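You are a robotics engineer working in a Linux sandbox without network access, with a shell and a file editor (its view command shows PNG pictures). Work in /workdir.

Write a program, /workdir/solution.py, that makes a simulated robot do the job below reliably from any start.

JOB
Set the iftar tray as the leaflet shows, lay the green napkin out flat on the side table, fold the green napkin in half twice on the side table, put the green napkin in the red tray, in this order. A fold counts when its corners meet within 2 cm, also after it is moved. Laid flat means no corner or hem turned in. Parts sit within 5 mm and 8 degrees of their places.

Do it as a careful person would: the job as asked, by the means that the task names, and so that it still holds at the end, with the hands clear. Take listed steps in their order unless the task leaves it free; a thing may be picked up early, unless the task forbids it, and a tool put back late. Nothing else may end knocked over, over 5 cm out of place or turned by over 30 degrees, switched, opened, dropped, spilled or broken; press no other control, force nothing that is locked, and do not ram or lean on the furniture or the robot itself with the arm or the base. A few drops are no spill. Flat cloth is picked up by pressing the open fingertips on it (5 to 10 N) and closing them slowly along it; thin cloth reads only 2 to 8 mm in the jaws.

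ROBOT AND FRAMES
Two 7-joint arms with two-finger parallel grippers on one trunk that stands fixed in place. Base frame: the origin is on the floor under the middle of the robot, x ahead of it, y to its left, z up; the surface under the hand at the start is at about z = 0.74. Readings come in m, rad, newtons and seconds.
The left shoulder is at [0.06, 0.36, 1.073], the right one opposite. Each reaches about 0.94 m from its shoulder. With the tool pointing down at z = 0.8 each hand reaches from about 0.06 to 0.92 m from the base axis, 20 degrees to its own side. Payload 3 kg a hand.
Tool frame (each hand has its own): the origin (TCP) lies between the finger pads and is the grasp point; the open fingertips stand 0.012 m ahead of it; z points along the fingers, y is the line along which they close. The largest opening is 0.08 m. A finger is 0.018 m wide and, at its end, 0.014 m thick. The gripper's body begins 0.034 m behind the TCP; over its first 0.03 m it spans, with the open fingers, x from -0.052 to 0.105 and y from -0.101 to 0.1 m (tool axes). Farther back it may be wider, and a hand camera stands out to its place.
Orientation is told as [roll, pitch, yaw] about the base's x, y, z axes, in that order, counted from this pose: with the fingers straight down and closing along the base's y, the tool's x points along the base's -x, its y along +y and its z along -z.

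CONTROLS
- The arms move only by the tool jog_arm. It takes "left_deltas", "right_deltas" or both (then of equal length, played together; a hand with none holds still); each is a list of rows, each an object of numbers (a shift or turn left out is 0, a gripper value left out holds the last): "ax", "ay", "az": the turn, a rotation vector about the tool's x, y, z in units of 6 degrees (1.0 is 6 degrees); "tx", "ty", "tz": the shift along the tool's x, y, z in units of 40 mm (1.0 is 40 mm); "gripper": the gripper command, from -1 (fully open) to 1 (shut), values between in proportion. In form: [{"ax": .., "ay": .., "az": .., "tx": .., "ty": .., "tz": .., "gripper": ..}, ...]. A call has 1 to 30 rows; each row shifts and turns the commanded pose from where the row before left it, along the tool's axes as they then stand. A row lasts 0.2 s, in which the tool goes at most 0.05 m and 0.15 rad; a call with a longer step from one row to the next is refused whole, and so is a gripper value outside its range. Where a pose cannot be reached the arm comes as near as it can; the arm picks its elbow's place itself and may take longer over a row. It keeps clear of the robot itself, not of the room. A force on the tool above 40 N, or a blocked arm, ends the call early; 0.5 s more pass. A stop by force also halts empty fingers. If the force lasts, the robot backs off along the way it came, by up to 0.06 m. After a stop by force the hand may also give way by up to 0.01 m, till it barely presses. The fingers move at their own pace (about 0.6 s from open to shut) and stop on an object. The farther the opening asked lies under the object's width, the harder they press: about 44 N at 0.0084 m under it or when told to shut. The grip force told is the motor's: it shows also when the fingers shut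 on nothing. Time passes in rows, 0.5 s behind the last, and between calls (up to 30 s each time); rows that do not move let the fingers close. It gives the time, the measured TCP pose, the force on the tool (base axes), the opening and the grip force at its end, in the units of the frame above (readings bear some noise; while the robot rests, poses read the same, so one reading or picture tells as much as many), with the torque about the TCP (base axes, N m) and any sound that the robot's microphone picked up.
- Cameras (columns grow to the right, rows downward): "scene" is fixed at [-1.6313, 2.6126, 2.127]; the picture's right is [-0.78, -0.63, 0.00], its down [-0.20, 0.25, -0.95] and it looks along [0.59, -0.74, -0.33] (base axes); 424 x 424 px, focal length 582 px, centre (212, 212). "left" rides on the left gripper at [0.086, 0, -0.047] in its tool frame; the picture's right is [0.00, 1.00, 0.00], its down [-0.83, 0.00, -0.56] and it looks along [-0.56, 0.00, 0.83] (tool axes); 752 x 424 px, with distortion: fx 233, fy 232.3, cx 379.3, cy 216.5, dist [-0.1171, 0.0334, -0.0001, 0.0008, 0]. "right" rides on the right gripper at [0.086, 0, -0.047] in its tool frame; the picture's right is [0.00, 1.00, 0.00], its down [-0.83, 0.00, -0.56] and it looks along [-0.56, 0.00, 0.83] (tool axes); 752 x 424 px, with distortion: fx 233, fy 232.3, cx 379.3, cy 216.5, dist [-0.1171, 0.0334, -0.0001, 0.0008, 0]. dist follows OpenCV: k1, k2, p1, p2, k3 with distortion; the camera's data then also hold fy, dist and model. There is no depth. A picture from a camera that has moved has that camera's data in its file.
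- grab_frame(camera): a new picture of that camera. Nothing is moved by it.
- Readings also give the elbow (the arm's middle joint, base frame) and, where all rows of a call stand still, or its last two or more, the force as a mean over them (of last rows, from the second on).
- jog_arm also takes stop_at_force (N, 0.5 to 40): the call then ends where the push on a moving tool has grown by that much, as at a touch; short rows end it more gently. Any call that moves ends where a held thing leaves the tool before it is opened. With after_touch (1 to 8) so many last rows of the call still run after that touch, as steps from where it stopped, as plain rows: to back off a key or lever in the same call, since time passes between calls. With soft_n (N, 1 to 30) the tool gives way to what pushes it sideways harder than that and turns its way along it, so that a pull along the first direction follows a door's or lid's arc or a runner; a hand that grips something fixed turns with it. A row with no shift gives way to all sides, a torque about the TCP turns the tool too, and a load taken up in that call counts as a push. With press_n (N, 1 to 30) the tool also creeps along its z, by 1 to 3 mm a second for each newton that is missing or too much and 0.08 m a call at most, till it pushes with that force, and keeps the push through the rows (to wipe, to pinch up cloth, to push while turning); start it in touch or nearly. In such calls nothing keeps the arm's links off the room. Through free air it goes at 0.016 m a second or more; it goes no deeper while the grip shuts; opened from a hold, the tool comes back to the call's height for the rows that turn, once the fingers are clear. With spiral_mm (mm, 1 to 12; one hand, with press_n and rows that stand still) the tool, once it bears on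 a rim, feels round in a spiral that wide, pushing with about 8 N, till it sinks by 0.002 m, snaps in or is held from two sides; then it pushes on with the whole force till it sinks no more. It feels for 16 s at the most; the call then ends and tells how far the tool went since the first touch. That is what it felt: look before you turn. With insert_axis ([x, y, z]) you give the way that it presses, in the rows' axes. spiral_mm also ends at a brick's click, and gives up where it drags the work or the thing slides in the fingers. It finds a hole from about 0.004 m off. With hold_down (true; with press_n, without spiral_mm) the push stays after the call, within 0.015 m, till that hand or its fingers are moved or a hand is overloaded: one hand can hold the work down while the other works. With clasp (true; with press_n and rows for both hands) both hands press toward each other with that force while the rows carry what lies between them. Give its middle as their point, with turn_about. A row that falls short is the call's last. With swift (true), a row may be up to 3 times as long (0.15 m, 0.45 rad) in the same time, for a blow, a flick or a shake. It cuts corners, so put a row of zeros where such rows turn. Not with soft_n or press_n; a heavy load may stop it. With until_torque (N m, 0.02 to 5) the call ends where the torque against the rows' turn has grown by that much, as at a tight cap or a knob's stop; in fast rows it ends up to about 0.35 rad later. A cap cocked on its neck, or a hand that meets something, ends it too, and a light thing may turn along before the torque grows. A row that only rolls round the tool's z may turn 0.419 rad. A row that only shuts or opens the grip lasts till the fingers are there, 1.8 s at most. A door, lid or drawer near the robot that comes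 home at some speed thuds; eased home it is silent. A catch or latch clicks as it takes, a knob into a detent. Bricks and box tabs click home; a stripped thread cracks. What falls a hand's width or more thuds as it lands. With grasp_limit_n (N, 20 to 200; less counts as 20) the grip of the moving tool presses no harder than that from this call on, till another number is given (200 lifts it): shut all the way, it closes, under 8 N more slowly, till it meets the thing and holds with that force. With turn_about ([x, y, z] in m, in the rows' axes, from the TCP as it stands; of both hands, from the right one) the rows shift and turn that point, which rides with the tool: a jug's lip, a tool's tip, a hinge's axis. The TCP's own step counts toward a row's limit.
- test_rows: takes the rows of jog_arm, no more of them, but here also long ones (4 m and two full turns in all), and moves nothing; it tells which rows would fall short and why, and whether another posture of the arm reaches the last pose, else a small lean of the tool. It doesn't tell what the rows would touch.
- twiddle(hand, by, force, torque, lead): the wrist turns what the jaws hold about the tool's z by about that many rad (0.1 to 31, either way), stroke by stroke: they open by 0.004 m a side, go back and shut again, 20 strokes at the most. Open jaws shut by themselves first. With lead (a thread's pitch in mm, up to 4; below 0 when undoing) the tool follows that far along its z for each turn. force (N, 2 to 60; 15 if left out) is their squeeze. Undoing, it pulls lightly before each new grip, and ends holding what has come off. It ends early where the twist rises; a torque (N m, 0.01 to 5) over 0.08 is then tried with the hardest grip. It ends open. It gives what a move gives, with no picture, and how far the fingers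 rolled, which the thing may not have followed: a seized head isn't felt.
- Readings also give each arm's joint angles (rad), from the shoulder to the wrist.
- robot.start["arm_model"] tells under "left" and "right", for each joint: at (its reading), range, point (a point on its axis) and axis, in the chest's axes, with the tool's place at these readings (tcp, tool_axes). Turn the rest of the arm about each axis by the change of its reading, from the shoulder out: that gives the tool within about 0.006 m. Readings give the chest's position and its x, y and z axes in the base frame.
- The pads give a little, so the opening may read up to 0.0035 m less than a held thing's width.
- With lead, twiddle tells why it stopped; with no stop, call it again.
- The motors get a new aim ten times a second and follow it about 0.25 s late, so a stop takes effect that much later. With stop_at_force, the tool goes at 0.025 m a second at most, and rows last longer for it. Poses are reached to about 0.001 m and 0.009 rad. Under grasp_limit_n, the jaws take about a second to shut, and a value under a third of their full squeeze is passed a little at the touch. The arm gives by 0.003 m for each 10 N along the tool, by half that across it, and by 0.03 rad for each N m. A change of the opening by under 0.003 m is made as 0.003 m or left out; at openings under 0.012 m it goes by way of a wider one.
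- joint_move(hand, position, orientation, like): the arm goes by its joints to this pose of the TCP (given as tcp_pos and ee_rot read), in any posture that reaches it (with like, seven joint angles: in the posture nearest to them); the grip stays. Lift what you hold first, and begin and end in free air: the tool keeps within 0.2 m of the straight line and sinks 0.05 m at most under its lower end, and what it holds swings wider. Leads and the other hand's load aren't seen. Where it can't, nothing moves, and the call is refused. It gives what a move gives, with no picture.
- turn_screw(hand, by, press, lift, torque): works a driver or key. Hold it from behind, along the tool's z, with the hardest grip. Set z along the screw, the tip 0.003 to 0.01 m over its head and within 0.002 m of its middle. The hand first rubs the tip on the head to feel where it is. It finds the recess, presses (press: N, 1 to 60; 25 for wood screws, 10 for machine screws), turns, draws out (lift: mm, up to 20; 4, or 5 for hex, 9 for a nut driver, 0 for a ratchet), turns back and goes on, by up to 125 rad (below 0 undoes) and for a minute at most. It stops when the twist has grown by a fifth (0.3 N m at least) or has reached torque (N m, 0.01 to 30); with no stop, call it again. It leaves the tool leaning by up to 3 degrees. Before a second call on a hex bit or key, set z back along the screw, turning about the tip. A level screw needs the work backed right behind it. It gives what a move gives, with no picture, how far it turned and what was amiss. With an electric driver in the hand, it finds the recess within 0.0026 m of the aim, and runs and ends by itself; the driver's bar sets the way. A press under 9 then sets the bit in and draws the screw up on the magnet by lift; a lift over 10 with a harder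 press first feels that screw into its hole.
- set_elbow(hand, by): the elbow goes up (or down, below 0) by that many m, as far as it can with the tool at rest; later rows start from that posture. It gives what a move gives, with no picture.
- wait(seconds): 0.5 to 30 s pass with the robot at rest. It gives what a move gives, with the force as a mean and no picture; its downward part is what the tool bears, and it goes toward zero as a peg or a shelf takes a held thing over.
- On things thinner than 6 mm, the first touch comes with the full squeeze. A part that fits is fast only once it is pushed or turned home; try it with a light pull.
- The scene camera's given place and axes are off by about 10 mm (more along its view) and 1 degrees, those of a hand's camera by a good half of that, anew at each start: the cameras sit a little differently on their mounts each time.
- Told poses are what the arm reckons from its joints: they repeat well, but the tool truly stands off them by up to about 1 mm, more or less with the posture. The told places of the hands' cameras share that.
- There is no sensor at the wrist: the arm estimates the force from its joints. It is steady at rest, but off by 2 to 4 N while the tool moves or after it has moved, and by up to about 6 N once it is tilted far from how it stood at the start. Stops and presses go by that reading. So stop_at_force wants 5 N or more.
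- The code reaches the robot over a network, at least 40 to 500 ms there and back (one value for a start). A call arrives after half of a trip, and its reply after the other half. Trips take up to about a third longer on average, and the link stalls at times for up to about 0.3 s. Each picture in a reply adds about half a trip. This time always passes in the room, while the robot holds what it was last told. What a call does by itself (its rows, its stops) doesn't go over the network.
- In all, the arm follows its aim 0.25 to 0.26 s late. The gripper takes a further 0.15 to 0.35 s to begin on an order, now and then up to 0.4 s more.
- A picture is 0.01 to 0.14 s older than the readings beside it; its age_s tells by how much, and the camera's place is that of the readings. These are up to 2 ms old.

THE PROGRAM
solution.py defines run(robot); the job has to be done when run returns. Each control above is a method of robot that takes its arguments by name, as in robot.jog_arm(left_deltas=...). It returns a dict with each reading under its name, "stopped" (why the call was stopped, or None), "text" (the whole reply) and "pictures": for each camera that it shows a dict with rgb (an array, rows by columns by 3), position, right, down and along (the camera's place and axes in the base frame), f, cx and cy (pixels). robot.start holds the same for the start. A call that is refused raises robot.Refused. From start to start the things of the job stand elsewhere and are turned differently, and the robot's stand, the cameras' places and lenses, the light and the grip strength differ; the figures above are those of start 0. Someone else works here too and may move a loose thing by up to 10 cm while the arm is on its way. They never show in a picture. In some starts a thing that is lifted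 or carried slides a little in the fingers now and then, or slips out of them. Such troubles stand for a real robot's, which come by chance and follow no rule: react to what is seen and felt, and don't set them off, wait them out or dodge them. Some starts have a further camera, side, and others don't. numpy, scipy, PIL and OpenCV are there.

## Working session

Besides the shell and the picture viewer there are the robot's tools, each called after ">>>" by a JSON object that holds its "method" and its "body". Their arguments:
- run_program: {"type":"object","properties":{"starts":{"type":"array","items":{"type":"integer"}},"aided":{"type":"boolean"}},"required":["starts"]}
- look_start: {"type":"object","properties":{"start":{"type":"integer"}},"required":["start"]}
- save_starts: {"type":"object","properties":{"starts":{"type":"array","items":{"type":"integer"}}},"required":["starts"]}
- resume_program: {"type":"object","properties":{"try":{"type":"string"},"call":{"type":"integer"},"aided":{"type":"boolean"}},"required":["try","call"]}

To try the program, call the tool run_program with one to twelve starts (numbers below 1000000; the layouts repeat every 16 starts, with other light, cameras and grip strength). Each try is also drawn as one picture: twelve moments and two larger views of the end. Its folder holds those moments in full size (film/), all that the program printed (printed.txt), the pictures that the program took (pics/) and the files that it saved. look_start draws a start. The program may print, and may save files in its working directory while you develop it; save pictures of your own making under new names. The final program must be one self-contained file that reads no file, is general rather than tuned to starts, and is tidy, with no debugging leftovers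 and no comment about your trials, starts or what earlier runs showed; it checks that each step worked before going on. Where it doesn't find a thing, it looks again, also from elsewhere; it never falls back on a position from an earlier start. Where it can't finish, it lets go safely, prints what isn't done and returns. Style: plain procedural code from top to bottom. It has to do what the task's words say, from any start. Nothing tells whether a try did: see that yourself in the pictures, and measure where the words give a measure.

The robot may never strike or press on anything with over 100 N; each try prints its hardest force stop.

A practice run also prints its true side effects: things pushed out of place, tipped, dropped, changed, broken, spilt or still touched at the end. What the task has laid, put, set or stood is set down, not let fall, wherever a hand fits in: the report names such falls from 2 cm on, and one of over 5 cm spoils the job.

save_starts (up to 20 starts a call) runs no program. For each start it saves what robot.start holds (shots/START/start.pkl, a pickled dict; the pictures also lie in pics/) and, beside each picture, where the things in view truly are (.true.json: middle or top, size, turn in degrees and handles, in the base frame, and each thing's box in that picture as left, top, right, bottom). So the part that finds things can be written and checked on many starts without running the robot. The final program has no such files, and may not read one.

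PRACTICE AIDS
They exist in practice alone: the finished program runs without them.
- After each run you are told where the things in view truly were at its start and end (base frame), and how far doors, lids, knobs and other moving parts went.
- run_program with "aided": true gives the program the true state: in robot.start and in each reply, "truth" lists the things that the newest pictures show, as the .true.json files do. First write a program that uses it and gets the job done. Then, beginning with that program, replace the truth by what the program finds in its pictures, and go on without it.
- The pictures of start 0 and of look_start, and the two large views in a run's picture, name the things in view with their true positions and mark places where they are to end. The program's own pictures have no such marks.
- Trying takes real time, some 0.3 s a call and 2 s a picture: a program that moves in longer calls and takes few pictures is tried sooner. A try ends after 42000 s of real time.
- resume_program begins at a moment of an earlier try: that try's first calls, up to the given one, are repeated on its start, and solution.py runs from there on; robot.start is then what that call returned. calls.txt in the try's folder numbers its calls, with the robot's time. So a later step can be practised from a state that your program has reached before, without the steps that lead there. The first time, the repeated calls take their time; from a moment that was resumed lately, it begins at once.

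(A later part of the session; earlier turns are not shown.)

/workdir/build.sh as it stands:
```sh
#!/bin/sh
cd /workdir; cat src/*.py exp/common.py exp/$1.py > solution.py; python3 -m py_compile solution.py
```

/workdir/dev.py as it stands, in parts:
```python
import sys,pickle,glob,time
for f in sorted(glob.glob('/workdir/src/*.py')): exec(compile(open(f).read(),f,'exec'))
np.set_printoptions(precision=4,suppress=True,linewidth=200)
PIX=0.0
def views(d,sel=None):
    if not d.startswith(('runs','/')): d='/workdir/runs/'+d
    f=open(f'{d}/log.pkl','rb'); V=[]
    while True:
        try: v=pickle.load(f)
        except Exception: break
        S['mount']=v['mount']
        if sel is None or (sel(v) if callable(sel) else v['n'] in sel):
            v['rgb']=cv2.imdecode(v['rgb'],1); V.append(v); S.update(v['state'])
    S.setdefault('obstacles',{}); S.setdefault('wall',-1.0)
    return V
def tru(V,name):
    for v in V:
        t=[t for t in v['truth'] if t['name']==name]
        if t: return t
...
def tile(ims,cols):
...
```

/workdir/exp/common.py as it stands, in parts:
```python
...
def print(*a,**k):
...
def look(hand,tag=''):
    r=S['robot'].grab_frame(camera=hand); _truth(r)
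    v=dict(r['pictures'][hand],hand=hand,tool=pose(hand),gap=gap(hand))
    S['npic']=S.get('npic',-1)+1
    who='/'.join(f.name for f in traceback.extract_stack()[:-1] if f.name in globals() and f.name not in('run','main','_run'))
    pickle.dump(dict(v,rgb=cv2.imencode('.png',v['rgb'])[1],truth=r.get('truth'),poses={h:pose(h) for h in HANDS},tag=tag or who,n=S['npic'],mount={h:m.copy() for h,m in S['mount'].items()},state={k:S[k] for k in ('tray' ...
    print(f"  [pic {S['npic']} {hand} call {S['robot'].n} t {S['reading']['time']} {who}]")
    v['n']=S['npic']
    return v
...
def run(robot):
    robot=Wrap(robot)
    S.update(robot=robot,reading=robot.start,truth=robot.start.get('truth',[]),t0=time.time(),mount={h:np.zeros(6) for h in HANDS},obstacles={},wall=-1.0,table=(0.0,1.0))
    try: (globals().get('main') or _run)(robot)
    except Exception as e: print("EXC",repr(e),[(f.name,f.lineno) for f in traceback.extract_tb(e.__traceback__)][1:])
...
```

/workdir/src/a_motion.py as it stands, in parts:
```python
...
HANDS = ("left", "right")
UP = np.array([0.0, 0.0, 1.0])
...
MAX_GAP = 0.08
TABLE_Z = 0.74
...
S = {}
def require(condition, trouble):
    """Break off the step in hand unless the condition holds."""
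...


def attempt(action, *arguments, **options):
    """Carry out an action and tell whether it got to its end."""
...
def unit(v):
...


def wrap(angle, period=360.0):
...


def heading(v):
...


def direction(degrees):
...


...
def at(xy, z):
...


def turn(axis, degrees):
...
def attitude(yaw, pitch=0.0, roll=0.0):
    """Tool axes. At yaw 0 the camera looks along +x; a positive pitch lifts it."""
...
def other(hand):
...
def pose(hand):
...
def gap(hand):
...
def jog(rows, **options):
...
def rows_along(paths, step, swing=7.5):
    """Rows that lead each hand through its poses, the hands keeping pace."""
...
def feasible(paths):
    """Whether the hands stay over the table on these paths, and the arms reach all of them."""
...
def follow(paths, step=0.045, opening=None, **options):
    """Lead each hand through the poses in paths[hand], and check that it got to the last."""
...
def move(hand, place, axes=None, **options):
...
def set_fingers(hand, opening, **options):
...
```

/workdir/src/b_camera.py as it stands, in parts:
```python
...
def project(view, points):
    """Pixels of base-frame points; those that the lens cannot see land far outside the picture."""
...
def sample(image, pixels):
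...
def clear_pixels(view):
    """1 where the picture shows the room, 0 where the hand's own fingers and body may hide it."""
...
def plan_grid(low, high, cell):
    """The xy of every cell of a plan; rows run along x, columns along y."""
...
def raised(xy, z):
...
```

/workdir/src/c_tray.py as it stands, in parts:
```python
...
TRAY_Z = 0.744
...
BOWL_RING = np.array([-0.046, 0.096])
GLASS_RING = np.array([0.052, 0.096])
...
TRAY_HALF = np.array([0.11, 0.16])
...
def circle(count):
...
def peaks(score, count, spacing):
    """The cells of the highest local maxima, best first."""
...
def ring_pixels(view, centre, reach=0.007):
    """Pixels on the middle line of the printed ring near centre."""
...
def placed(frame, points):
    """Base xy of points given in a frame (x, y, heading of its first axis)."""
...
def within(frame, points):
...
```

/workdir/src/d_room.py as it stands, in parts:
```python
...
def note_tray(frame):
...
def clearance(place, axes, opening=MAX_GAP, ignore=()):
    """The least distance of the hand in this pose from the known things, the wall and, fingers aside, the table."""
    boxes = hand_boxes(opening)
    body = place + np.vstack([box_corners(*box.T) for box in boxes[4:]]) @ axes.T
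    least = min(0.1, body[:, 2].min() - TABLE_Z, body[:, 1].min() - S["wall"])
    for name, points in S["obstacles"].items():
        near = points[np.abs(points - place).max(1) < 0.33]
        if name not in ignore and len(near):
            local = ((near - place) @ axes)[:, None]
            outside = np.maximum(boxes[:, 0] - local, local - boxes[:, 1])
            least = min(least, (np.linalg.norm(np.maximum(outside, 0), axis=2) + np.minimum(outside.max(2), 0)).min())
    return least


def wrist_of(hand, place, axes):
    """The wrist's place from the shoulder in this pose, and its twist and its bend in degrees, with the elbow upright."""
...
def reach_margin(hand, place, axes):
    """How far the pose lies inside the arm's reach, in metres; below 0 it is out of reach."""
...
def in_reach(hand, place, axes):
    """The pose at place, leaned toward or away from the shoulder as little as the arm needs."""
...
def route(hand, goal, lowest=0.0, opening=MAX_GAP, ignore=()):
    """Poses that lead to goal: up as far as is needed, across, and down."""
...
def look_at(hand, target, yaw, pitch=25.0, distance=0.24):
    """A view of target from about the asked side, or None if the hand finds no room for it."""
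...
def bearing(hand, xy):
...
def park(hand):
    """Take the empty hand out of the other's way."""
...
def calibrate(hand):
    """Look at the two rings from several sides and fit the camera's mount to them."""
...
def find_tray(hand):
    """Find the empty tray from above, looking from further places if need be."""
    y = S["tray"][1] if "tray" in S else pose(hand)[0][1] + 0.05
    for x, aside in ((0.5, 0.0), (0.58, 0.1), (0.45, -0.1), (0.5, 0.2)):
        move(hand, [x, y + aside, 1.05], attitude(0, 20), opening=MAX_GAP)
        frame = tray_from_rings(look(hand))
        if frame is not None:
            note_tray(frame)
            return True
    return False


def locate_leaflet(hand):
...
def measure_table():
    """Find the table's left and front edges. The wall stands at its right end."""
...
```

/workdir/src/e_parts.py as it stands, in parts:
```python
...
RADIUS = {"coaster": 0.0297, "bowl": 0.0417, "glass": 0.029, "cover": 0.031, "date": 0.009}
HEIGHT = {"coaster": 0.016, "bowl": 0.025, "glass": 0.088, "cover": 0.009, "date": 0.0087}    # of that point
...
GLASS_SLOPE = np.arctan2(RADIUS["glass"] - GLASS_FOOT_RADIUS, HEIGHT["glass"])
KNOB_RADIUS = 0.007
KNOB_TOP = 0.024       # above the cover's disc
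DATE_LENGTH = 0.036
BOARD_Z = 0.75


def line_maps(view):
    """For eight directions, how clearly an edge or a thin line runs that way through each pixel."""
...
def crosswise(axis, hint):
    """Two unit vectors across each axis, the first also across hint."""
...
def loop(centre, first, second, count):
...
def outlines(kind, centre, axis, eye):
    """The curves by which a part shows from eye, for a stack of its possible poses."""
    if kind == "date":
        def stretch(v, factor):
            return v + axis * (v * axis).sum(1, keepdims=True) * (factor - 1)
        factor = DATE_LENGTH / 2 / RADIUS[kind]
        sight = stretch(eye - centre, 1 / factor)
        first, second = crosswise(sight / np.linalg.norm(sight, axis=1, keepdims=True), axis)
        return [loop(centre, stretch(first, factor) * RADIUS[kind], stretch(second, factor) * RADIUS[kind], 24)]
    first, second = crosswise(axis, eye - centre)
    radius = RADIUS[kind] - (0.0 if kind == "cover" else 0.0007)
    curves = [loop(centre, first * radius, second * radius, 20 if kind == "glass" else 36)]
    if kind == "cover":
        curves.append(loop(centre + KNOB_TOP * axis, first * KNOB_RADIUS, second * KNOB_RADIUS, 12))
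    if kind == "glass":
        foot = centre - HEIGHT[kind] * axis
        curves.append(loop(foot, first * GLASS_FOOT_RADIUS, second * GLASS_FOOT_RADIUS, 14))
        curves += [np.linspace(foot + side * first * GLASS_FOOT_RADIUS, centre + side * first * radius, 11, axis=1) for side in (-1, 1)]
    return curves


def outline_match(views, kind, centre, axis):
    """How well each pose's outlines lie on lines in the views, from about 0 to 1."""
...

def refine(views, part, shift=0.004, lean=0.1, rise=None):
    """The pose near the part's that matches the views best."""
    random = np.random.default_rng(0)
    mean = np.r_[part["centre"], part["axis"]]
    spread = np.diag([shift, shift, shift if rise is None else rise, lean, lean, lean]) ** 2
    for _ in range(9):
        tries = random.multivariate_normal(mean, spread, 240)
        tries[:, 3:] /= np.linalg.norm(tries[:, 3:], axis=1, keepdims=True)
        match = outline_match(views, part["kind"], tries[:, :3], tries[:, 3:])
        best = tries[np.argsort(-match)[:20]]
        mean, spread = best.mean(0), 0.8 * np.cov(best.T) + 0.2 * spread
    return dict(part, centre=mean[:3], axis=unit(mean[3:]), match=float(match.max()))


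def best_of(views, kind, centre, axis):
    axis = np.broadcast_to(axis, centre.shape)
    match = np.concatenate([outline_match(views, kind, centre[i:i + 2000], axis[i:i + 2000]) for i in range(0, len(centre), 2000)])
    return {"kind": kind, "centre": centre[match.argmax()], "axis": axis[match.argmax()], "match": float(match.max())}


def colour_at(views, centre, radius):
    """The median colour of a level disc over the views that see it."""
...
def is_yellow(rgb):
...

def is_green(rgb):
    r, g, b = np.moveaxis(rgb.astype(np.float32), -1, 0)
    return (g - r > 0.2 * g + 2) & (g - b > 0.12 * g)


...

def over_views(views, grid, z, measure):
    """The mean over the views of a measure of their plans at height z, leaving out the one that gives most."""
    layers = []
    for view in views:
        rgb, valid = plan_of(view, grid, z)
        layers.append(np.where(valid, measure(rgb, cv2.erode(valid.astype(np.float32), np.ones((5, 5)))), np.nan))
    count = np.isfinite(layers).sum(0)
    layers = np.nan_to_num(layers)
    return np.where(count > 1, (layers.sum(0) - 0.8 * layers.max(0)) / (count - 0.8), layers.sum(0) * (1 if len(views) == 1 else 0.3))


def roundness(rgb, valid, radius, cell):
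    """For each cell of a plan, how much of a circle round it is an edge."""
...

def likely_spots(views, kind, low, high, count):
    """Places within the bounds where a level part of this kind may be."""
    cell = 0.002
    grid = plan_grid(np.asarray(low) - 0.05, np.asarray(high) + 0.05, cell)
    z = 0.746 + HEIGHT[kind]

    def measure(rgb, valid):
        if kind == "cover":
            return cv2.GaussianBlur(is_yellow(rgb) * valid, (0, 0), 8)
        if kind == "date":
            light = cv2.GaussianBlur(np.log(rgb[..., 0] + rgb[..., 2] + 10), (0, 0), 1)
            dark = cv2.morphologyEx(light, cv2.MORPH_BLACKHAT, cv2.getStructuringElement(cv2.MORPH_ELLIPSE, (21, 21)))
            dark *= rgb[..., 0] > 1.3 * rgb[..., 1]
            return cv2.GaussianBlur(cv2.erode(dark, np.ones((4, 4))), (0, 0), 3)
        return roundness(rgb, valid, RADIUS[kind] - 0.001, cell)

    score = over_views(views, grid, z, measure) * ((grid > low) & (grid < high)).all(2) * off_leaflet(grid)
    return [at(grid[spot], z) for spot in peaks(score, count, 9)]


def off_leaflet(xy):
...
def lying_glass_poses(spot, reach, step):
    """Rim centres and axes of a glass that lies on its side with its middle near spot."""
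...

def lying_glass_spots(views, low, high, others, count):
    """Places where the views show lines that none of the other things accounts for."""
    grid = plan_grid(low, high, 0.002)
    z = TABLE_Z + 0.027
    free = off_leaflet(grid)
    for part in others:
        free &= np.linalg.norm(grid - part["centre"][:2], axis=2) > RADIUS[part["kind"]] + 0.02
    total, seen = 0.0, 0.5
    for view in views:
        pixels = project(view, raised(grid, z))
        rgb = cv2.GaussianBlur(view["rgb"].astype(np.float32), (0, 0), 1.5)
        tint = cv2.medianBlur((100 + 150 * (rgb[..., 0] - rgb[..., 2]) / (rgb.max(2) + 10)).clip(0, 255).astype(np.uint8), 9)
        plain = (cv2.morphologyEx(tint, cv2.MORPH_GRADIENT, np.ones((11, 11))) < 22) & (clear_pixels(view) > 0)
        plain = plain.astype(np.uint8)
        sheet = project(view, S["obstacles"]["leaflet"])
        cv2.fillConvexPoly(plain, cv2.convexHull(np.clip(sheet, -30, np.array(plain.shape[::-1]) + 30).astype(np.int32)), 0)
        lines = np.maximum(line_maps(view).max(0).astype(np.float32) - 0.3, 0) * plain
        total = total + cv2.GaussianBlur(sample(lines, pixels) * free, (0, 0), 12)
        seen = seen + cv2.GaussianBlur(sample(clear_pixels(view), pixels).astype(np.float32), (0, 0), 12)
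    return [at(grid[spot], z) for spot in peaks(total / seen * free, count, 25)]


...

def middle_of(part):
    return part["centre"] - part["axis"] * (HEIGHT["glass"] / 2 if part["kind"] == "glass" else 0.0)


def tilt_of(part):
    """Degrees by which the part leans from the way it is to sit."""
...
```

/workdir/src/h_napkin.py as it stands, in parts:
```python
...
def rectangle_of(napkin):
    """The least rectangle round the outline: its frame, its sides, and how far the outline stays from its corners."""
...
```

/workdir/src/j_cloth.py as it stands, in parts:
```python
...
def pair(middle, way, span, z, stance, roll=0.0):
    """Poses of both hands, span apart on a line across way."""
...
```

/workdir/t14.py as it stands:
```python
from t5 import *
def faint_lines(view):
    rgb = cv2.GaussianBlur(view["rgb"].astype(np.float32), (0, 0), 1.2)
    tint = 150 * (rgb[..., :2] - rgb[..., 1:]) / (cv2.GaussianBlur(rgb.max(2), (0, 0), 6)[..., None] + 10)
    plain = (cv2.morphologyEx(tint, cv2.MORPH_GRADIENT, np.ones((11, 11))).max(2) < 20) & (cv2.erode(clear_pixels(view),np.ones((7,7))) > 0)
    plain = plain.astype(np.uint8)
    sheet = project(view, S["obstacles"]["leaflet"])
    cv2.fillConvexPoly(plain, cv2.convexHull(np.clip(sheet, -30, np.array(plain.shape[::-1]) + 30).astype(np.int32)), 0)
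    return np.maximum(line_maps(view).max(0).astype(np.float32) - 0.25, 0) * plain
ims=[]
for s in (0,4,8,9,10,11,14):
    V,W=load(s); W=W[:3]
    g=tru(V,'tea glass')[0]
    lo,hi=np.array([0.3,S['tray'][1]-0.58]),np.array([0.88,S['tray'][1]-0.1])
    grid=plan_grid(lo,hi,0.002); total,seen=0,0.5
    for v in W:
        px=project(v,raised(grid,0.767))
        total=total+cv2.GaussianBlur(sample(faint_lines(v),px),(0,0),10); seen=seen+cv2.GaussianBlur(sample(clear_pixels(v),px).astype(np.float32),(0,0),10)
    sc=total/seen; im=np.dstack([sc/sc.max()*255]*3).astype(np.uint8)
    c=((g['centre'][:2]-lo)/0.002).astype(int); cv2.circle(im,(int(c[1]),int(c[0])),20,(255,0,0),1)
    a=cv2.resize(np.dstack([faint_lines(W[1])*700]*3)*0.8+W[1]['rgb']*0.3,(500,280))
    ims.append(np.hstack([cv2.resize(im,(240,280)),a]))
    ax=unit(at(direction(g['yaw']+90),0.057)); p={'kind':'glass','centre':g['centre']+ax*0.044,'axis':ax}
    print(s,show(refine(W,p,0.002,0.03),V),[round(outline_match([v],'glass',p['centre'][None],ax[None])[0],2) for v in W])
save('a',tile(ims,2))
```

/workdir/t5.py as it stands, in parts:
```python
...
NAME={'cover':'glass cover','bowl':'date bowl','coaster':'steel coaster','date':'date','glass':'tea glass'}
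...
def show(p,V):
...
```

View /workdir/v/a.png

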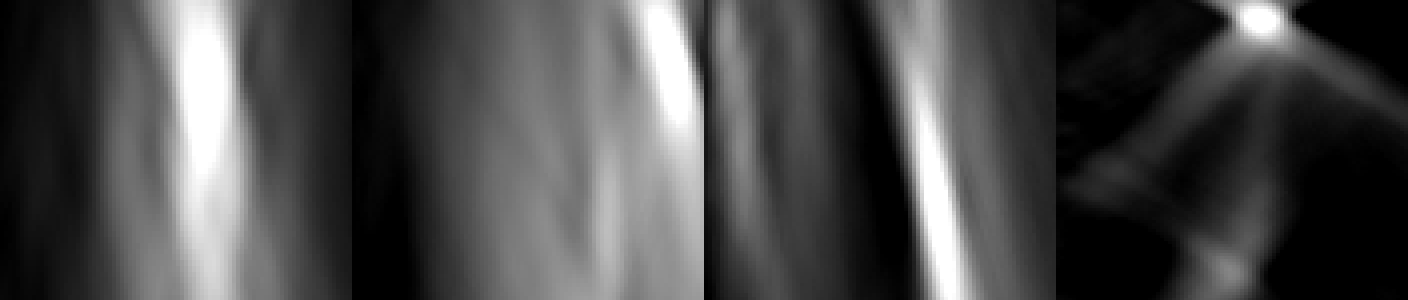

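```bash
cd /workdir && python3 - <<'E'
import re
p='src/e_parts.py'; s=open(p).read()
s=s.replace('''    radius = RADIUS[kind] - (0.0 if kind == "cover" else 0.0007)
    curves = [loop(centre, first * radius, second * radius, 20 if kind == "glass" else 36)]
''','''    radius = RADIUS[kind] - (0.0012 if kind == "glass" else 0.0)
    curves = [loop(centre, first * radius, second * radius, 20 if kind == "glass" else 36)]
    if kind == "coaster":
        curves.append(loop(centre, first * (radius - WALL), second * (radius - WALL), 36))
''').replace('KNOB_RADIUS = 0.007','WALL = 0.003\nKNOB_RADIUS = 0.005').replace('BOARD_Z = 0.75','BOARD_Z = 0.75\nBOARD_HALF = np.array([0.15, 0.085])')
a=s.index('def refine'); b=s.index('def best_of')
s=s[:a]+'''def refine(views, part, shift=0.003, lean=0.1, axes=np.eye(3)):
    """The pose near the part's that matches the views best. How far it may shift and lean can be given along each of the axes."""
    chance = np.random.default_rng(0)
    mean = np.r_[part["centre"], part["axis"]]
    scatter = np.kron(np.eye(2), axes) * np.r_[np.ones(3) * shift, np.ones(3) * lean]
    spread = scatter @ scatter.T
    for _ in range(9):
        tries = chance.multivariate_normal(mean, spread, 240)
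        tries[:, 3:] /= np.linalg.norm(tries[:, 3:], axis=1, keepdims=True)
        match = outline_match(views, part["kind"], tries[:, :3], tries[:, 3:])
        best = tries[np.argsort(-match)[:20]]
        mean, spread = best.mean(0), 0.8 * np.cov(best.T) + 0.2 * spread
    return dict(part, centre=mean[:3], axis=unit(mean[3:]), match=float(match.max()), views=views)


'''+s[b:]
a=s.index('def is_green'); b=s.index('def over_views')
s=s[:a]+'''def is_there(part):
    """Whether the part's views show its outlines and its colour."""
    kind = part["kind"]
    colour = colour_at(part["views"], part["centre"], RADIUS[kind] * 0.65)
    if kind == "glass":
        return part["match"] > (0.15 if tilt_of(part) > 45 else 0.22)
    if kind == "date":
        return part["match"] > 0.22 and colour[0] > 1.3 * colour[1] and not is_yellow(colour)
    return part["match"] > 0.26 and (is_yellow(colour) if kind == "cover" else np.ptp(colour) < 0.36 * colour.max())


'''+s[b:]
a=s.index('def lying_glass_spots'); b=s.index('def middle_of')
s=s[:a]+'''def faint_lines(view):
    """How clearly a line without a change of colour runs through each pixel, as along the outline of a glass."""
    rgb = cv2.GaussianBlur(view["rgb"].astype(np.float32), (0, 0), 1.2)
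    tint = 150 * (rgb[..., :2] - rgb[..., 1:]) / (cv2.GaussianBlur(rgb.max(2), (0, 0), 6)[..., None] + 10)
    plain = cv2.erode(clear_pixels(view), np.ones((7, 7))) * (cv2.morphologyEx(tint, cv2.MORPH_GRADIENT, np.ones((11, 11))).max(2) < 20)
    sheet = project(view, S["obstacles"]["leaflet"])
    cv2.fillConvexPoly(plain, cv2.convexHull(np.clip(sheet, -30, np.array(plain.shape[::-1]) + 30).astype(np.int32)), 0)
    return np.maximum(line_maps(view).max(0).astype(np.float32) - 0.25, 0) * plain


def lying_glass_spots(views, grid, free):
    """Free cells round which the views show faint lines, each with a weight of at most 1."""
    z = TABLE_Z + GLASS_LYING
    total, seen = 0.0, 0.5
    for view in views:
        pixels = project(view, raised(grid, z))
        total = total + cv2.GaussianBlur(sample(faint_lines(view), pixels) * free, (0, 0), 10)
        seen = seen + cv2.GaussianBlur(sample(clear_pixels(view), pixels).astype(np.float32), (0, 0), 10)
    score = total / seen * free
    return [(at(grid[spot], z), score[spot] / score.max()) for spot in peaks(score, 4, 25)]


def surface_z(xy):
    for name, half, z in (("board", BOARD_HALF, BOARD_Z), ("tray", TRAY_HALF, TRAY_Z)):
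        if name in S and (np.abs(within(S[name], xy[:2])) < half).all():
            return z
    return TABLE_Z


def find_parts(views, kind, others, count):
    """Up to count parts of a kind on the table, best match first, none of them in the place of others."""
    grid = plan_grid([S["table"][0] - 0.04, max(S["wall"], S["tray"][1] - 0.62)], [0.92, S["tray"][1] + 0.24], 0.002)
    free = off_leaflet(grid) & (grid[..., 0] > S["table"][0] + 0.005) & (grid[..., 1] > grid[0, 0, 1] + 0.04)
    for other_part in others:
        free &= np.linalg.norm(grid - middle_of(other_part)[:2], axis=2) > RADIUS[other_part["kind"]] + 0.6 * RADIUS[kind]
    found = []
    for spot in likely_spots(views, kind, grid, free, 3 + 2 * count):
        spots = raised(np.tile(spot, (12, 1)), surface_z(spot) + HEIGHT[kind])
        part = best_of(views, kind, spots, raised(circle(24)[:12], 0) if kind == "date" else UP)
        found.append((refine(views, part, 0.003, 0.03 if kind == "glass" else 0.15), 1.0))
    if kind == "glass" and all(part["match"] < 0.32 for part, _ in found):
        for spot, weight in lying_glass_spots(views, grid, free & (grid[..., 0] > S["table"][0] + 0.04)):
            poses = lying_glass_poses(spot + (surface_z(spot) - TABLE_Z) * UP, 0.036, 0.003)
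            found.append((refine(views, best_of(views, kind, *poses), *LYING), weight ** 0.5))
    kept = []
    for part, _ in sorted(found, key=lambda pair: -pair[0]["match"] * pair[1]):
        if is_there(part) and all(np.linalg.norm(part["centre"] - earlier["centre"]) > 0.015 for earlier in kept):
            kept.append(part)
    return kept[:count]


def find_board(views):
    """The frame of the wooden board, or None."""
    grid = plan_grid([S["table"][0], S["tray"][1] - 0.6], [0.9, S["tray"][1]], 0.002)

    def wooden(rgb, valid):
        r, g, b = np.moveaxis(cv2.blur(rgb, (3, 3)), -1, 0)
        return (r > 1.1 * g) & (g - b > 0.13 * r) & ~is_yellow(rgb)

    wood = cv2.morphologyEx((over_views(views, grid, BOARD_Z, wooden) > 0.3).astype(np.uint8), cv2.MORPH_OPEN, np.ones((5, 5)))
    contour = max(cv2.findContours(wood, cv2.RETR_EXTERNAL, cv2.CHAIN_APPROX_NONE)[0], key=cv2.contourArea, default=None)
    if contour is None or cv2.contourArea(contour) < 5000:
        return None
    return rectangle_of({"outline": grid[contour[:, 0, 1], contour[:, 0, 0]]})[0]


'''+s[b:]
s=s.replace('''def likely_spots(views, kind, low, high, count):
    """Places within the bounds where a level part of this kind may be."""
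    cell = 0.002
    grid = plan_grid(np.asarray(low) - 0.05, np.asarray(high) + 0.05, cell)
    z = 0.746 + HEIGHT[kind]

''','''def likely_spots(views, kind, grid, free, count):
    """Free cells where a level part of this kind may be."""
''').replace('''        return roundness(rgb, valid, RADIUS[kind] - 0.001, cell)

    score = over_views(views, grid, z, measure) * ((grid > low) & (grid < high)).all(2) * off_leaflet(grid)
    return [at(grid[spot], z) for spot in peaks(score, count, 9)]''','''        return roundness(rgb, valid, RADIUS[kind] - 0.001, 0.002)

    score = np.max([over_views(views, grid, z + HEIGHT[kind], measure) for z in (TABLE_Z + 0.001, BOARD_Z)], 0)
    return [grid[spot] for spot in peaks(score * free, count, 9)]''')
s=s.replace('WALL = 0.003\n','GLASS_LYING = 0.0265   # the height of its middle when it lies on its side\nLYING = (0.003, 0.003, 0.0005), (0.06, 0.06, 0.005)    # how far a fit may shift and lean it then\nWALL = 0.003\n')
open(p,'w').write(s)

p='src/d_room.py'; s=open(p).read()
s=s.replace('''    least = min(0.1, body[:, 2].min() - TABLE_Z, body[:, 1].min() - S["wall"])
''','''    least = min(0.1, body[:, 2].min() - TABLE_Z, body[:, 1].min() - S["wall"])
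    if S["held"] and "held" not in ignore:
        load = points_of(S["held"])
        boxes = np.concatenate([boxes, [[load.min(0), load.max(0)]]])
''').replace("move(hand, [x, y + aside, 1.05], attitude(0, 20), opening=MAX_GAP)","follow({hand: route(hand, (np.array([x, y + aside, 1.05]), attitude(0, 20)), 1.0)})")
open(p,'w').write(s)
s=open('exp/common.py').read().replace("table=(0.0,1.0))","table=(0.0,1.0),held=None,loose=[],set=[])").replace("'board','things')","'board','wall')")
open('exp/common.py','w').write(s)
s=open('dev.py').read().replace("S.setdefault('wall',-1.0)","S.setdefault('wall',-1.0); S.setdefault('held',None)")
open('dev.py','w').write(s)
E
cat > src/f_setting.py <<'E'


# ---------------------------------------------------------------- setting the tray with the right hand

LEAFLET_ORDER = ("coaster", "glass", "cover", "bowl", "date", "date", "date")
STANDS_ON = {"glass": "coaster", "cover": "glass", "date": "bowl"}
DATE_PLACES = (0.0, 0.02, -0.02)      # side by side in the bowl, toward the glass
SEAT_Z = {"coaster": 0.76, "glass": 0.836, "cover": 0.8385, "bowl": 0.769, "date": 0.757}
# Circles that make up each part: how far along its axis, and their radius.
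PROFILE = {"coaster": ((0, 0.03), (-0.016, 0.027)),
           "glass": np.linspace((0, 0.029), (-0.088, 0.024), 9),
           "cover": ((-0.009, 0.025), (0, 0.031), (0.005, 0.018), (0.024, 0.007)),
           "bowl": ((0, 0.042), (0, 0.039), (-0.004, 0.038), (-0.008, 0.0365), (-0.025, 0.034)),
           "date": ((-0.017, 0.004), (-0.009, 0.008), (0, 0.009), (0.009, 0.008), (0.017, 0.004))}
# For each way of gripping: the opening to come with, and the least and the most that the jaws read on the part.
JAWS = {"coaster": (0.08, 0.05, 0.064), "glass": (0.08, 0.047, 0.062), "cover": (0.044, 0.009, 0.02), "bowl": (0.026, 0.0012, 0.008),
        "date": (0.05, 0.029, 0.038), "date across": (0.034, 0.012, 0.022), "glass across": (0.08, 0.047, 0.062)}


def points_of(part):
    ring = circle(72) @ crosswise(part["axis"], np.array([0.6, 0.5, 0.62]))
    return np.vstack([part["centre"] + along * part["axis"] + radius * ring for along, radius in PROFILE[part["kind"]]])


def note_parts():
    S["obstacles"]["parts"] = np.vstack([np.zeros((0, 3))] + [points_of(part) for part in S["loose"] + S["set"]])


def survey(spots):
    """Look over the table from above these spots beside the tray, for the board and all parts that are not yet in place."""
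    views = [look_at("right", at(S["tray"][:2] + spot[:2], BOARD_Z), spot[2], 30, 0.28) for spot in spots]
    views = [view for view in views if view]
    require(views, "there is no room to look for the parts")
    board = find_board(views)
    if board is not None:
        S["board"] = board
        S["obstacles"]["board"] = raised(placed(board, plan_grid(-BOARD_HALF, BOARD_HALF + 0.001, 0.005).reshape(-1, 2)), BOARD_Z - 0.003)
    S["loose"] = []
    for kind in ("cover", "bowl", "coaster", "date", "glass"):
        missing = LEAFLET_ORDER[len(S["set"]):].count(kind)
        if missing:
            S["loose"] += find_parts(views, kind, S["loose"] + S["set"], missing)
    note_parts()


def loose_parts(kind):
    """The parts of this kind that lie about, looked for from ever new places until one is found."""
    rounds = (((-0.15, -0.24, 80), (0.02, -0.34, 80), (0.17, -0.3, 80)),
              ((0.12, -0.12, 70), (0.0, 0.0, 60), (-0.1, -0.16, 60)),
              ((-0.1, -0.38, 20), (0.05, -0.22, 0), (0.2, -0.42, 10)))
    for spots in rounds:
        if all(part["kind"] != kind for part in S["loose"]):
            survey(np.array(spots))
    found = [part for part in S["loose"] if part["kind"] == kind]
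    require(found, f"no {kind} is to be seen")
    return found


def tipped(axis, slope):
    """The least turn that gives this axis that slope in degrees."""
    return turn(np.cross(axis, UP), slope - np.degrees(np.arcsin(np.clip(axis[2], -1, 1))))


def grips_of(part, how, pitch=0.0):
    """Poses in which the hand may grip the part in this way, each with how much less it is liked."""
    centre, axis = part["centre"], part["axis"]
    along = heading(axis)
    if how.endswith("across"):
        return [((middle_of(part) + 0.006 * UP, attitude(along + more, lean)), abs(lean)) for more in (0, 180) for lean in (0, -12, 12)]
    if how == "date":
        turns = [attitude(along + more, pitch) for more in (90, -90)]
        return [((centre - 0.0085 * axes[:, 2], axes), 0) for axes in turns]
    if tilt_of(part) > 45:
        return [((centre - 0.016 * axis, attitude(along, lean)), 55 - lean) for lean in (55, 48)]
    yaws, level = range(0, 360, 15), tipped(axis, 90).T
    if how == "bowl":
        walls = [(level @ attitude(yaw), side, lean) for yaw in yaws for side in (1, -1) for lean in (16, 6)]
        return [((centre + side * 0.04 * axes[:, 1], turn(axes[:, 0], side * lean) @ axes), 32 - 2 * lean) for axes, side, lean in walls]
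    rise = {"coaster": 0.0, "glass": -0.012, "cover": 0.022}[how]
    return [((centre + (rise + shallow) * axis, level @ attitude(yaw, lean)), abs(lean) + 3000 * shallow)
            for yaw in yaws for lean in (0, -14, 14) for shallow in (0.0, 0.004)]


def ease(goal, opening):
    """How much room hand and arm have in this pose, and how little the wrist is twisted. Below 0 there is no room."""
    _, twist, bend = wrist_of("right", *goal)
    room = min(clearance(*goal, opening, ("held",)) - 0.004, reach_margin("right", *goal) + 0.03, 0.001 * (bend + 22))
    return room if room < 0 else 0.05 + min(room, 0.012) + 0.1 * min(reach_margin("right", *goal), 0.03) - 0.012 * (twist / 120) ** 2


def backed(goal, distance):
    return goal[0] - distance * goal[1][:, 2], goal[1]


def lifted(goal, height):
    return goal[0] + height * UP, goal[1]


def ranked(grips, opening):
    """The poses among the grips that leave room, the easiest first."""
    eased = [(ease(goal, opening), dislike, goal) for goal, dislike in grips]
    return [goal for room, _, goal in sorted(eased, key=lambda e: 0.0004 * e[1] - e[0]) if room > 0]


def come_near(goals, near, opening):
    """Take the hand to the pose near the first of the goals that the arm reaches, and give that goal."""
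    for goal in goals[:8]:
        path = route("right", near(goal), 0.0, opening)
        if feasible({"right": path + [goal]}):
            follow({"right": path}, step=0.035 if S["held"] else 0.045, opening=None if S["held"] else opening)
            return goal
    raise RuntimeError("the hand finds no room")


def most_like(goals, goal):
    require(goals, "the hand finds no room")
    return min(goals, key=lambda g: np.linalg.norm(g[0] - goal[0]) + 0.1 * np.linalg.norm(g[1] - goal[1]))


def in_hand():
    """The held part in the base frame, after a check that the jaws still read its width."""
    held, (place, axes) = S["held"], pose("right")
    require(JAWS[held["how"]][1] < gap("right") < JAWS[held["how"]][2], f"the {held['kind']} is not in the fingers")
    return dict(held, centre=place + axes @ held["centre"], axis=axes @ held["axis"])


def note_held(part):
    place, axes = pose("right")
    S["held"] = dict(part, centre=(part["centre"] - place) @ axes, axis=part["axis"] @ axes)


def freedom_of(part):
    return LYING if part["kind"] == "glass" and tilt_of(part) > 45 else (0.003, 0.03 if part["kind"] == "glass" else 0.1)


def take(part, how, pitch=0.0):
    """Look at the part once more from just above it, grip it and lift it."""
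    opening = JAWS[how][0]
    S["loose"] = [other_part for other_part in S["loose"] if other_part is not part]
    note_parts()
    goals = ranked(grips_of(part, how, pitch), opening)
    S["obstacles"]["parts"] = np.vstack([S["obstacles"]["parts"], points_of(part)])
    goal = come_near(goals, lambda g: backed(g, 0.065 if part["kind"] == "glass" else 0.05), opening)
    view = look("right")
    require(is_there(refine([view], part, *freedom_of(part))), f"the {part['kind']} is no longer where it was seen")
    part = refine(part["views"] + [view, view], part, *freedom_of(part))
    note_parts()
    goal = most_like(ranked(grips_of(part, how, pitch), opening), goal)
    follow({"right": [backed(goal, 0.035), goal]}, step=0.012, stop_at_force=9)
    set_fingers("right", 0.0, grasp_limit_n=20 if part["kind"] == "date" else 25)
    closing = pose("right")[1][:, 1] * (how != "bowl")
    note_held(dict(part, how=how, origin=goal, centre=part["centre"] - closing * ((part["centre"] - pose("right")[0]) @ closing)))
    in_hand()
    move("right", *lifted(goal, 0.035), step=0.015)


def ways_to_put(centre, slope):
    """Poses of the hand that bring the held part's own point to centre, its axis at that slope."""
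    level = tipped(in_hand()["axis"], slope) @ pose("right")[1]
    return [(centre - axes @ S["held"]["centre"], axes) for axes in (turn(UP, yaw) @ level for yaw in range(0, 360, 15))]


def set_down(goal, leeway=0.012):
    """Lower the held part to goal or till it touches, let it go and draw the hand back."""
    move("right", *lifted(goal, 0.022), step=0.015)
    kind = in_hand()["kind"]
    jog(rows_along({"right": [goal]}, 0.003), stop_at_force=7)
    in_hand()
    require(pose("right")[0][2] < goal[0][2] + leeway, f"the {kind} met something on its way down")
    set_fingers("right", min(gap("right") + (0.006 if kind == "date" else 0.016), MAX_GAP))
    S["held"] = None
    move("right", *backed(pose("right"), 0.055), step=0.015)


def look_after(part):
    """The part as it is seen, from where the hand stands and from above, near the pose in which it was let go."""
    S["obstacles"]["parts"] = np.vstack([S["obstacles"]["parts"], points_of(part)])
    views = [look("right"), look_at("right", middle_of(part), bearing("right", part["centre"]) + 50, 30, 0.2)]
    part = refine([view for view in views if view], part, *freedom_of(part))
    require(is_there(part), f"the {part['kind']} is not where it was let go")
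    return part


def lay_ready(part):
    """Move a lying glass or a date, that cannot be gripped as its place needs, to a spot where it can."""
    kind = part["kind"]
    take(part, kind + " across")
    if kind == "glass":
        middle, slope = at(placed(S["tray"], [0, -0.03]), TRAY_Z + GLASS_LYING), np.degrees(GLASS_SLOPE)
    else:
        spots = placed(S.get("board", S["tray"]), plan_grid([-0.04, -0.04], [0.081, 0.041], 0.02).reshape(-1, 2))
        spot = max(spots, key=lambda xy: np.linalg.norm(S["obstacles"]["parts"][:, :2] - xy, axis=1).min())
        middle, slope = at(spot, surface_z(spot) + HEIGHT[kind] + 0.001), 0

    def laid(axes):
        axis = axes @ S["held"]["axis"]
        return {"kind": kind, "axis": axis, "centre": middle + axis * (HEIGHT[kind] / 2 if kind == "glass" else 0)}

    goals = [(laid(axes)["centre"] - axes @ S["held"]["centre"], axes) for _, axes in ways_to_put(middle, slope)]
    after = [max(ease(grip, JAWS[kind][0]) for grip, _ in grips_of(laid(goal[1]), kind)) for goal in goals]
    goal = come_near(ranked([(g, -2500 * room) for g, room in zip(goals, after) if room > 0], MAX_GAP), lambda g: lifted(g, 0.035), MAX_GAP)
    part = laid(goal[1])
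    set_down(goal)
    S["loose"].append(look_after(part))
    note_parts()


def seat_of(kind):
    """Where the next part of this kind belongs."""
    below = [part["centre"][:2] for part in S["set"] if part["kind"] == STANDS_ON.get(kind)]
    xy = below[0] if below else placed(S["tray"], BOWL_RING if kind == "bowl" else GLASS_RING)
    if kind == "date":
        xy = xy + DATE_PLACES[len(S["set"]) - LEAFLET_ORDER.index(kind)] * direction(S["tray"][2])
    return at(xy, SEAT_Z[kind])


def over_bowl(offset):
    """Poses, as low as the fingers get, that hold a date over its place: they do not fit between it and the bowl's wall."""
    goals, seat = [], seat_of("date")
    for more, pitch in ((0, 0), (0, -8), (0, -16), (180, 24), (180, 30), (180, 36)):
        axes = attitude(S["tray"][2] + more, pitch)
        poses = ((seat + height * UP - axes @ offset, axes) for height in np.arange(0.009, 0.024, 0.0005))
        goals += itertools.islice((p for p in poses if clearance(*p, 0.041, ("held",)) > 0.0015), 1)
    goals = [goal for goal in goals if min(ease(lifted(goal, height), 0.04) for height in (0.005, 0.015, 0.025)) > 0]
    return sorted(goals, key=lambda goal: goal[0][2] + 0.005 * (wrist_of("right", *goal)[1] / 110) ** 4)


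def check_seat(view, kind):
    """Measure in this view what the part is to sit on. Tells whether that is still there."""
    if kind not in STANDS_ON:
        return kind == "bowl" or len(ring_pixels(view, seat_of(kind)[:2], 0.004)) > 20
    step = LEAFLET_ORDER.index(STANDS_ON[kind])
    below = refine([view], dict(S["set"][step], axis=UP), (0.002, 0.002, 0.0001), 0.001)
    if below["match"] < 0.17:
        del S["set"][step:]
        return False
    S["set"][step] = below
    note_parts()
    return True


def ways_to_seat(kind):
    if kind == "date":
        return over_bowl(S["held"]["centre"])
    return ranked([(goal, 0) for goal in ways_to_put(seat_of(kind), 90)], min(gap("right") + 0.016, MAX_GAP))


def bring_to_seat(kind):
    """Carry the held part over its seat, look at both once more, and set it down."""
    for _ in range(3):
        goal = come_near(ways_to_seat(kind), lambda g: lifted(g, 0.045), gap("right"))
        view = look("right")
        if kind != "date":
            note_held(refine([view], in_hand(), (0.001, 0.0005, 0.003), (0.07, 0.07 if kind == "bowl" else 0.01, 0.07), pose("right")[1]))
        if check_seat(view, kind):
            set_down(most_like(ways_to_seat(kind), goal), 0.006 if kind == "glass" else 0.012)
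            return
        require(kind == "coaster" and find_tray("right"), f"the seat of the {kind} is no longer where it was")
    raise RuntimeError("the tray does not keep still")


def set_next_part():
    """Do what comes next for the leaflet's next part, and count it as set once it is seen in its place."""
    kind, pitch = LEAFLET_ORDER[len(S["set"])], 0.0
    if kind == "date":
        goals = over_bowl(np.array([0, 0, 0.0085]))
        require(goals, "the hand finds no room over the bowl")
        pitch = wrap(np.degrees(np.arcsin(goals[0][1][2, 0])), DATE_FACET)
    part = max(loose_parts(kind), key=lambda p: p["centre"][2] + 0.01 * p["match"])
    S["loose"] = [other_part for other_part in S["loose"] if other_part is not part]
    note_parts()
    lying = kind == "date" or kind == "glass" and tilt_of(part) > 45
    if lying and not ranked(grips_of(part, kind, pitch), JAWS[kind][0]):
        lay_ready(part)
        return
    take(part, kind, pitch)
    bring_to_seat(kind)
    seat = seat_of(kind)
    part = look_after({"kind": kind, "centre": seat, "axis": at(direction(S["tray"][2] + 90), 0) if kind == "date" else UP})
    sits = np.linalg.norm((part["centre"] - seat)[:2]) < 0.0035 and tilt_of(part) < 7
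    if sits or kind == "date":
        S["set"].append(dict(part, centre=at(part["centre"], seat[2])))
    else:
        S["loose"].append(part)
    note_parts()


def put_back():
    """After a step on the tray broke off: set a part that is still held back where it was, and forget what lies about."""
    held = S["held"]
    attempt(move, "right", *lifted(pose("right"), 0.04), step=0.02)
    if held and JAWS[held["how"]][1] < gap("right") < JAWS[held["how"]][2] + 0.015 or held and gap("right") > 0.008:
        S["held"] = held
        attempt(come_near, [held["origin"]], lambda g: lifted(g, 0.035), gap("right"))
        jog(rows_along({"right": [lifted(pose("right"), -0.035)]}, 0.003), stop_at_force=7)
        set_fingers("right", min(gap("right") + 0.016, MAX_GAP))
        attempt(move, "right", *backed(pose("right"), 0.055), step=0.015)
    S["held"], S["loose"] = None, []
    attempt(move, "right", *in_reach("right", at(pose("right")[0], max(pose("right")[0][2], 0.88)), pose("right")[1]))


def set_tray():
    """Set the parts in the leaflet's order. Tells whether all of them were set."""
    for _ in range(24):
        if len(S["set"]) < len(LEAFLET_ORDER) and not attempt(set_next_part):
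            put_back()
    return len(S["set"]) == len(LEAFLET_ORDER)


def look_round():
    """Find tray, leaflet and table, and measure how both cameras sit on the hands."""
    require(find_tray("right"), "the tray is not to be seen")
    require(locate_leaflet("right"), "the leaflet is not to be seen")
    for hand in HANDS:
        park(other(hand))
        frame = calibrate(hand)
        if frame is None and find_tray(hand):
            frame = calibrate(hand)
        require(frame is not None, f"the {hand} camera could not be measured")
        note_tray(frame)
        require(hand == "right" or measure_table(), "the table's edges are not to be seen")
E
sed -i 's/^DATE_LENGTH = 0.036/DATE_LENGTH = 0.036\nDATE_FACET = 36.0      # degrees from one side that it rests on to the next/' src/e_parts.py
python3 - <<'E'
s=open('/workdir/t5.py').read()
a=s.index("    lo,hi=")
s=s[:a]+'''    tb=tru(V,'side table')[0]['top']; S['table']=(tb[0]-0.409,tb[1]+0.6185); S['wall']=tb[1]-0.61
    P=[]; S['board']=find_board(W); b=tru(V,'wooden board')[0]; print('board',((S['board'][:2]-b['centre'][:2])*1000).round(),round(wrap(S['board'][2]-b['yaw']-90,180),1))
    for k in NAME: P+=find_parts(W,k,P,3 if k=='date' else 1)
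    print(s,round(time.time()-t,1),' | '.join(show(p,V) for p in P))
'''
open('/workdir/t5.py','w').write(s)
E
python3 t5.py; cat exp/e3.py | head -30; python3 -c "
import pickle,glob
for s in range(16):
    d=pickle.load(open(f'/workdir/shots/{s}/start.pkl','rb')); print(s,d['left_tcp_pos'],d['right_tcp_pos'],d['right_ee_rot'],d['left_ee_rot'])"
```

```text
board [ 0. -2.] 0.0
0 4.0 cove 0.46 [ 0 -1  0] 0/0 | bowl 0.60 [ 0 -2 -2] 1/0 | coas 0.49 [ 0 -3 -4] 3/0 | date 0.48 [ 0 -3 -2] 4/180 y1 | date 0.48 [-1 -3 -3] 3/180 y1 | glas 0.23 [ 0 -2  2] 87/87 y-0
board [ 0. -3.] 0.0
1 2.7 cove 0.46 [0 0 0] 2/0 | bowl 0.61 [ 0  0 -1] 1/0 | coas 0.55 [-1  1 -9] 17/15 | date 0.49 [ 0 -2 -1] 1/0 y1 | date 0.47 [ 1 -1  0] 27/27 y0 | date 0.47 [ 0 -1 -2] 6/0 y2 | glas 0.46 [ 0  0 -3] 2/0
board [ 0. -2.] 0.0
2 2.7 cove 0.47 [-1 -1  1] 2/0 | bowl 0.62 [-1 -1 -2] 1/0 | coas 0.49 [-1 -1 -3] 6/0 | date 0.54 [-2 -3 -2] 0/180 y2 | date 0.53 [-3 -3 -2] 4/0 y-1 | date 0.49 [-1 -3 -2] 2/0 y-1 | glas 0.51 [-1 -1  0] 1/0
board [ 1. -1.] -0.3
3 2.9 cove 0.46 [-1 -1  3] 2/0 | bowl 0.57 [ 0  0 -1] 1/0 | coas 0.45 [ 0 -2 -2] 6/0 | date 0.51 [1 0 0] 3/180 y-0 | date 0.51 [ 0  0 -1] 1/180 y3 | date 0.47 [ 0  0 -3] 6/0 y5 | glas 0.46 [ 1 -1 -1] 2/0
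board [ 1. -3.] 0.0
4 3.9 cove 0.49 [1 0 2] 1/0 | bowl 0.62 [ 1  1 -1] 0/0 | coas 0.47 [1 1 0] 3/0 | date 0.54 [1 0 0] 2/0 y1 | date 0.49 [2 1 1] 9/0 y14 | date 0.45 [0 2 0] 6/90 y-5 | glas 0.28 [ 2 -1 -2] 86/87 y0
board [-1. -2.] -1.0
6 2.7 cove 0.47 [0 0 2] 1/0 | bowl 0.59 [1 0 0] 14/15 | coas 0.56 [-29 221   1] 10/0 | date 0.49 [1 0 0] 2/0 y-1 | date 0.49 [ 0  0 -1] 0/0 y-0 | date 0.44 [0 0 0] 7/90 y-3 | glas 0.44 [ 0 -1  0] 2/0
board [-1. -7.] 0.8
7 2.6 cove 0.29 [-4  1 -7] 14/22 | bowl 0.60 [-1  0  0] 1/0 | coas 0.50 [-1  0 -6] 11/0 | date 0.51 [ 1 -1 -1] 6/0 y7 | date 0.51 [ 0 -1 -2] 20/0 y-7 | date 0.47 [-1  0 -2] 9/0 y2 | glas 0.45 [ 0  1 -2] 1/0
board [-0. -1.] -0.1
8 3.9 cove 0.43 [-1  0  1] 1/0 | bowl 0.58 [ 0 -1 -1] 1/0 | coas 0.52 [-2  1 -4] 20/16 | date 0.49 [-1 -1 -1] 0/180 y0 | date 0.48 [ 0 -1  0] 5/0 y4 | date 0.47 [ 0 -1 -1] 4/0 y2 | glas 0.31 [-1  0  0] 86/87 y6
board [ 1. -1.] 0.0
9 4.0 bowl 0.59 [ 0 -1  0] 0/0 | coas 0.52 [ 0  1 -4] 18/15 | date 0.51 [ 0 -2  1] 1/0 y1 | date 0.50 [-1 -1  0] 2/180 y-3 | date 0.47 [-1 -1  0] 7/0 y-2 | glas 0.29 [ 1  1 -2] 87/87 y4
board [-0. -1.] 0.1
10 4.1 cove 0.37 [ 0  1 -3] 16/18 | bowl 0.59 [0 0 0] 1/0 | coas 0.44 [ 1  1 -1] 1/0 | date 0.53 [0 0 1] 4/0 y-3 | date 0.46 [ 1 -1  0] 5/0 y-4 | date 0.42 [-1  0 -1] 25/42 y5 | glas 0.29 [ 1  1 -1] 85/87 y-3
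board [ 1. -4.] 0.0
11 4.4 cove 0.48 [0 0 1] 1/0 | bowl 0.60 [ 0 -1 -2] 0/0 | coas 0.48 [ 0 -1 -3] 4/0 | date 0.51 [ 0 -1 -1] 1/0 y-1 | date 0.50 [ 1 -1 -2] 3/180 y1 | date 0.43 [ 0 -1 -2] 6/90 y-4 | glas 0.28 [ 0  0 -1] 86/87 y-4
board [-6. -1.] -0.0
14 4.1 cove 0.41 [0 0 1] 1/0 | bowl 0.54 [0 0 0] 2/0 | coas 0.37 [ 0  1 -5] 1/0 | date 0.44 [0 0 0] 3/0 y-2 | date 0.43 [ 0  0 -1] 3/0 y0 | date 0.41 [ 0  0 -1] 4/0 y6 | glas 0.24 [-1 -1 -2] 86/87 y-11
def main(robot):
    move('left',[0.48,pose('left')[0][1]+0.15,1.08],attitude(0,20)); look('left','edge')
    print(find_tray('right'),S['tray'],locate_leaflet('right'),S.get('leaflet'))
    park('left'); look('left','edge')
    f=calibrate('right'); print('cal',f,S['mount']); note_tray(f)
    B=np.array(tr('wooden board')[0]['centre']); G=np.array(tr('tea glass')[0]['centre'])
    look_at('right',B,90,30,0.33)
    look_at('right',B+[0.1,-0.05,0],0,30,0.33)
    look_at('right',G,60,20,0.26)
    look_at('right',G,-40,20,0.26)
    for n in ('glass cover','steel coaster','date bowl'): look_at('right',np.array(tr(n)[0]['centre']),0,35,0.22)
    park('right')
    f=calibrate('left'); print('cal',f,S['mount'])
    N=np.array(tr('green napkin')[0]['centre'])
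    look_at('left',N,-70,30,0.25); look_at('left',N,0,30,0.25)
    T=tr('red tray')[0]; L=tr('iftar tray leaflet')[0]
    print('true',T['centre'],T['yaw'],placed(np.r_[L['centre'][:2],L['yaw']],[0,-0.096]),L['yaw'])
    keep('s')
0 [0.4079, 0.0456, 1.0637] [0.4626, -0.2799, 1.0203] [-0.004, -0.002, 0.002] [0.0, 0.0, 0.0]
1 [0.5354, 0.1216, 1.0707] [0.4821, -0.2864, 1.0608] [0.0, 0.0, 0.0] [0.0, 0.0, 0.0]
2 [0.4807, 0.0647, 1.0032] [0.42, -0.3246, 1.0513] [0.0, 0.002, -0.002] [0.0, 0.0, 0.0]
3 [0.5379, 0.3481, 1.0823] [0.6182, -0.1938, 0.9923] [0.0, 0.0, 0.0] [0.0, 0.0, 0.0]
4 [0.6533, 0.1284, 0.9806] [0.4985, -0.3838, 1.061] [0.0, 0.0, 0.0] [0.0, 0.002, 0.002]
5 [0.6141, 0.3299, 1.0761] [0.4956, -0.1424, 1.0609] [-0.002, -0.002, 0.002] [0.0, -0.002, -0.002]
6 [0.5274, 0.1844, 1.0001] [0.5988, -0.264, 1.0728] [0.0, 0.0, 0.002] [0.002, 0.002, 0.0]
7 [0.6485, 0.193, 0.9918] [0.5507, -0.3328, 1.0541] [0.0, 0.0, 0.002] [0.0, 0.0, 0.0]
8 [0.5597, 0.1354, 0.9757] [0.5554, -0.4217, 1.03] [0.0, 0.0, 0.0] [0.0, 0.0, 0.0]
9 [0.5653, 0.4068, 1.0025] [0.4813, -0.0618, 1.0325] [0.0, 0.0, 0.0] [0.0, 0.0, 0.002]
10 [0.5922, 0.3322, 0.9759] [0.478, -0.0819, 1.0169] [0.0, 0.0, 0.001] [0.0, 0.0, 0.0]
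11 [0.5235, 0.1503, 0.9798] [0.466, -0.2713, 1.0649] [0.0, -0.002, 0.0] [0.0, 0.0, 0.0]
12 [0.5274, 0.2121, 1.0263] [0.6009, -0.2154, 1.0685] [0.0, 0.0, 0.0] [-0.002, -0.002, 0.005]
13 [0.5608, 0.1396, 1.0445] [0.5064, -0.4293, 1.0342] [-0.002, 0.0, 0.002] [0.0, 0.0, 0.0]
14 [0.5534, 0.1668, 1.0423] [0.6236, -0.2938, 1.0435] [0.0, 0.0, 0.0] [0.0, 0.0, 0.0]
15 [0.604, 0.1769, 1.0225] [0.5595, -0.3945, 0.9841] [0.0, 0.0, 0.001] [0.0, 0.0, 0.0]
```

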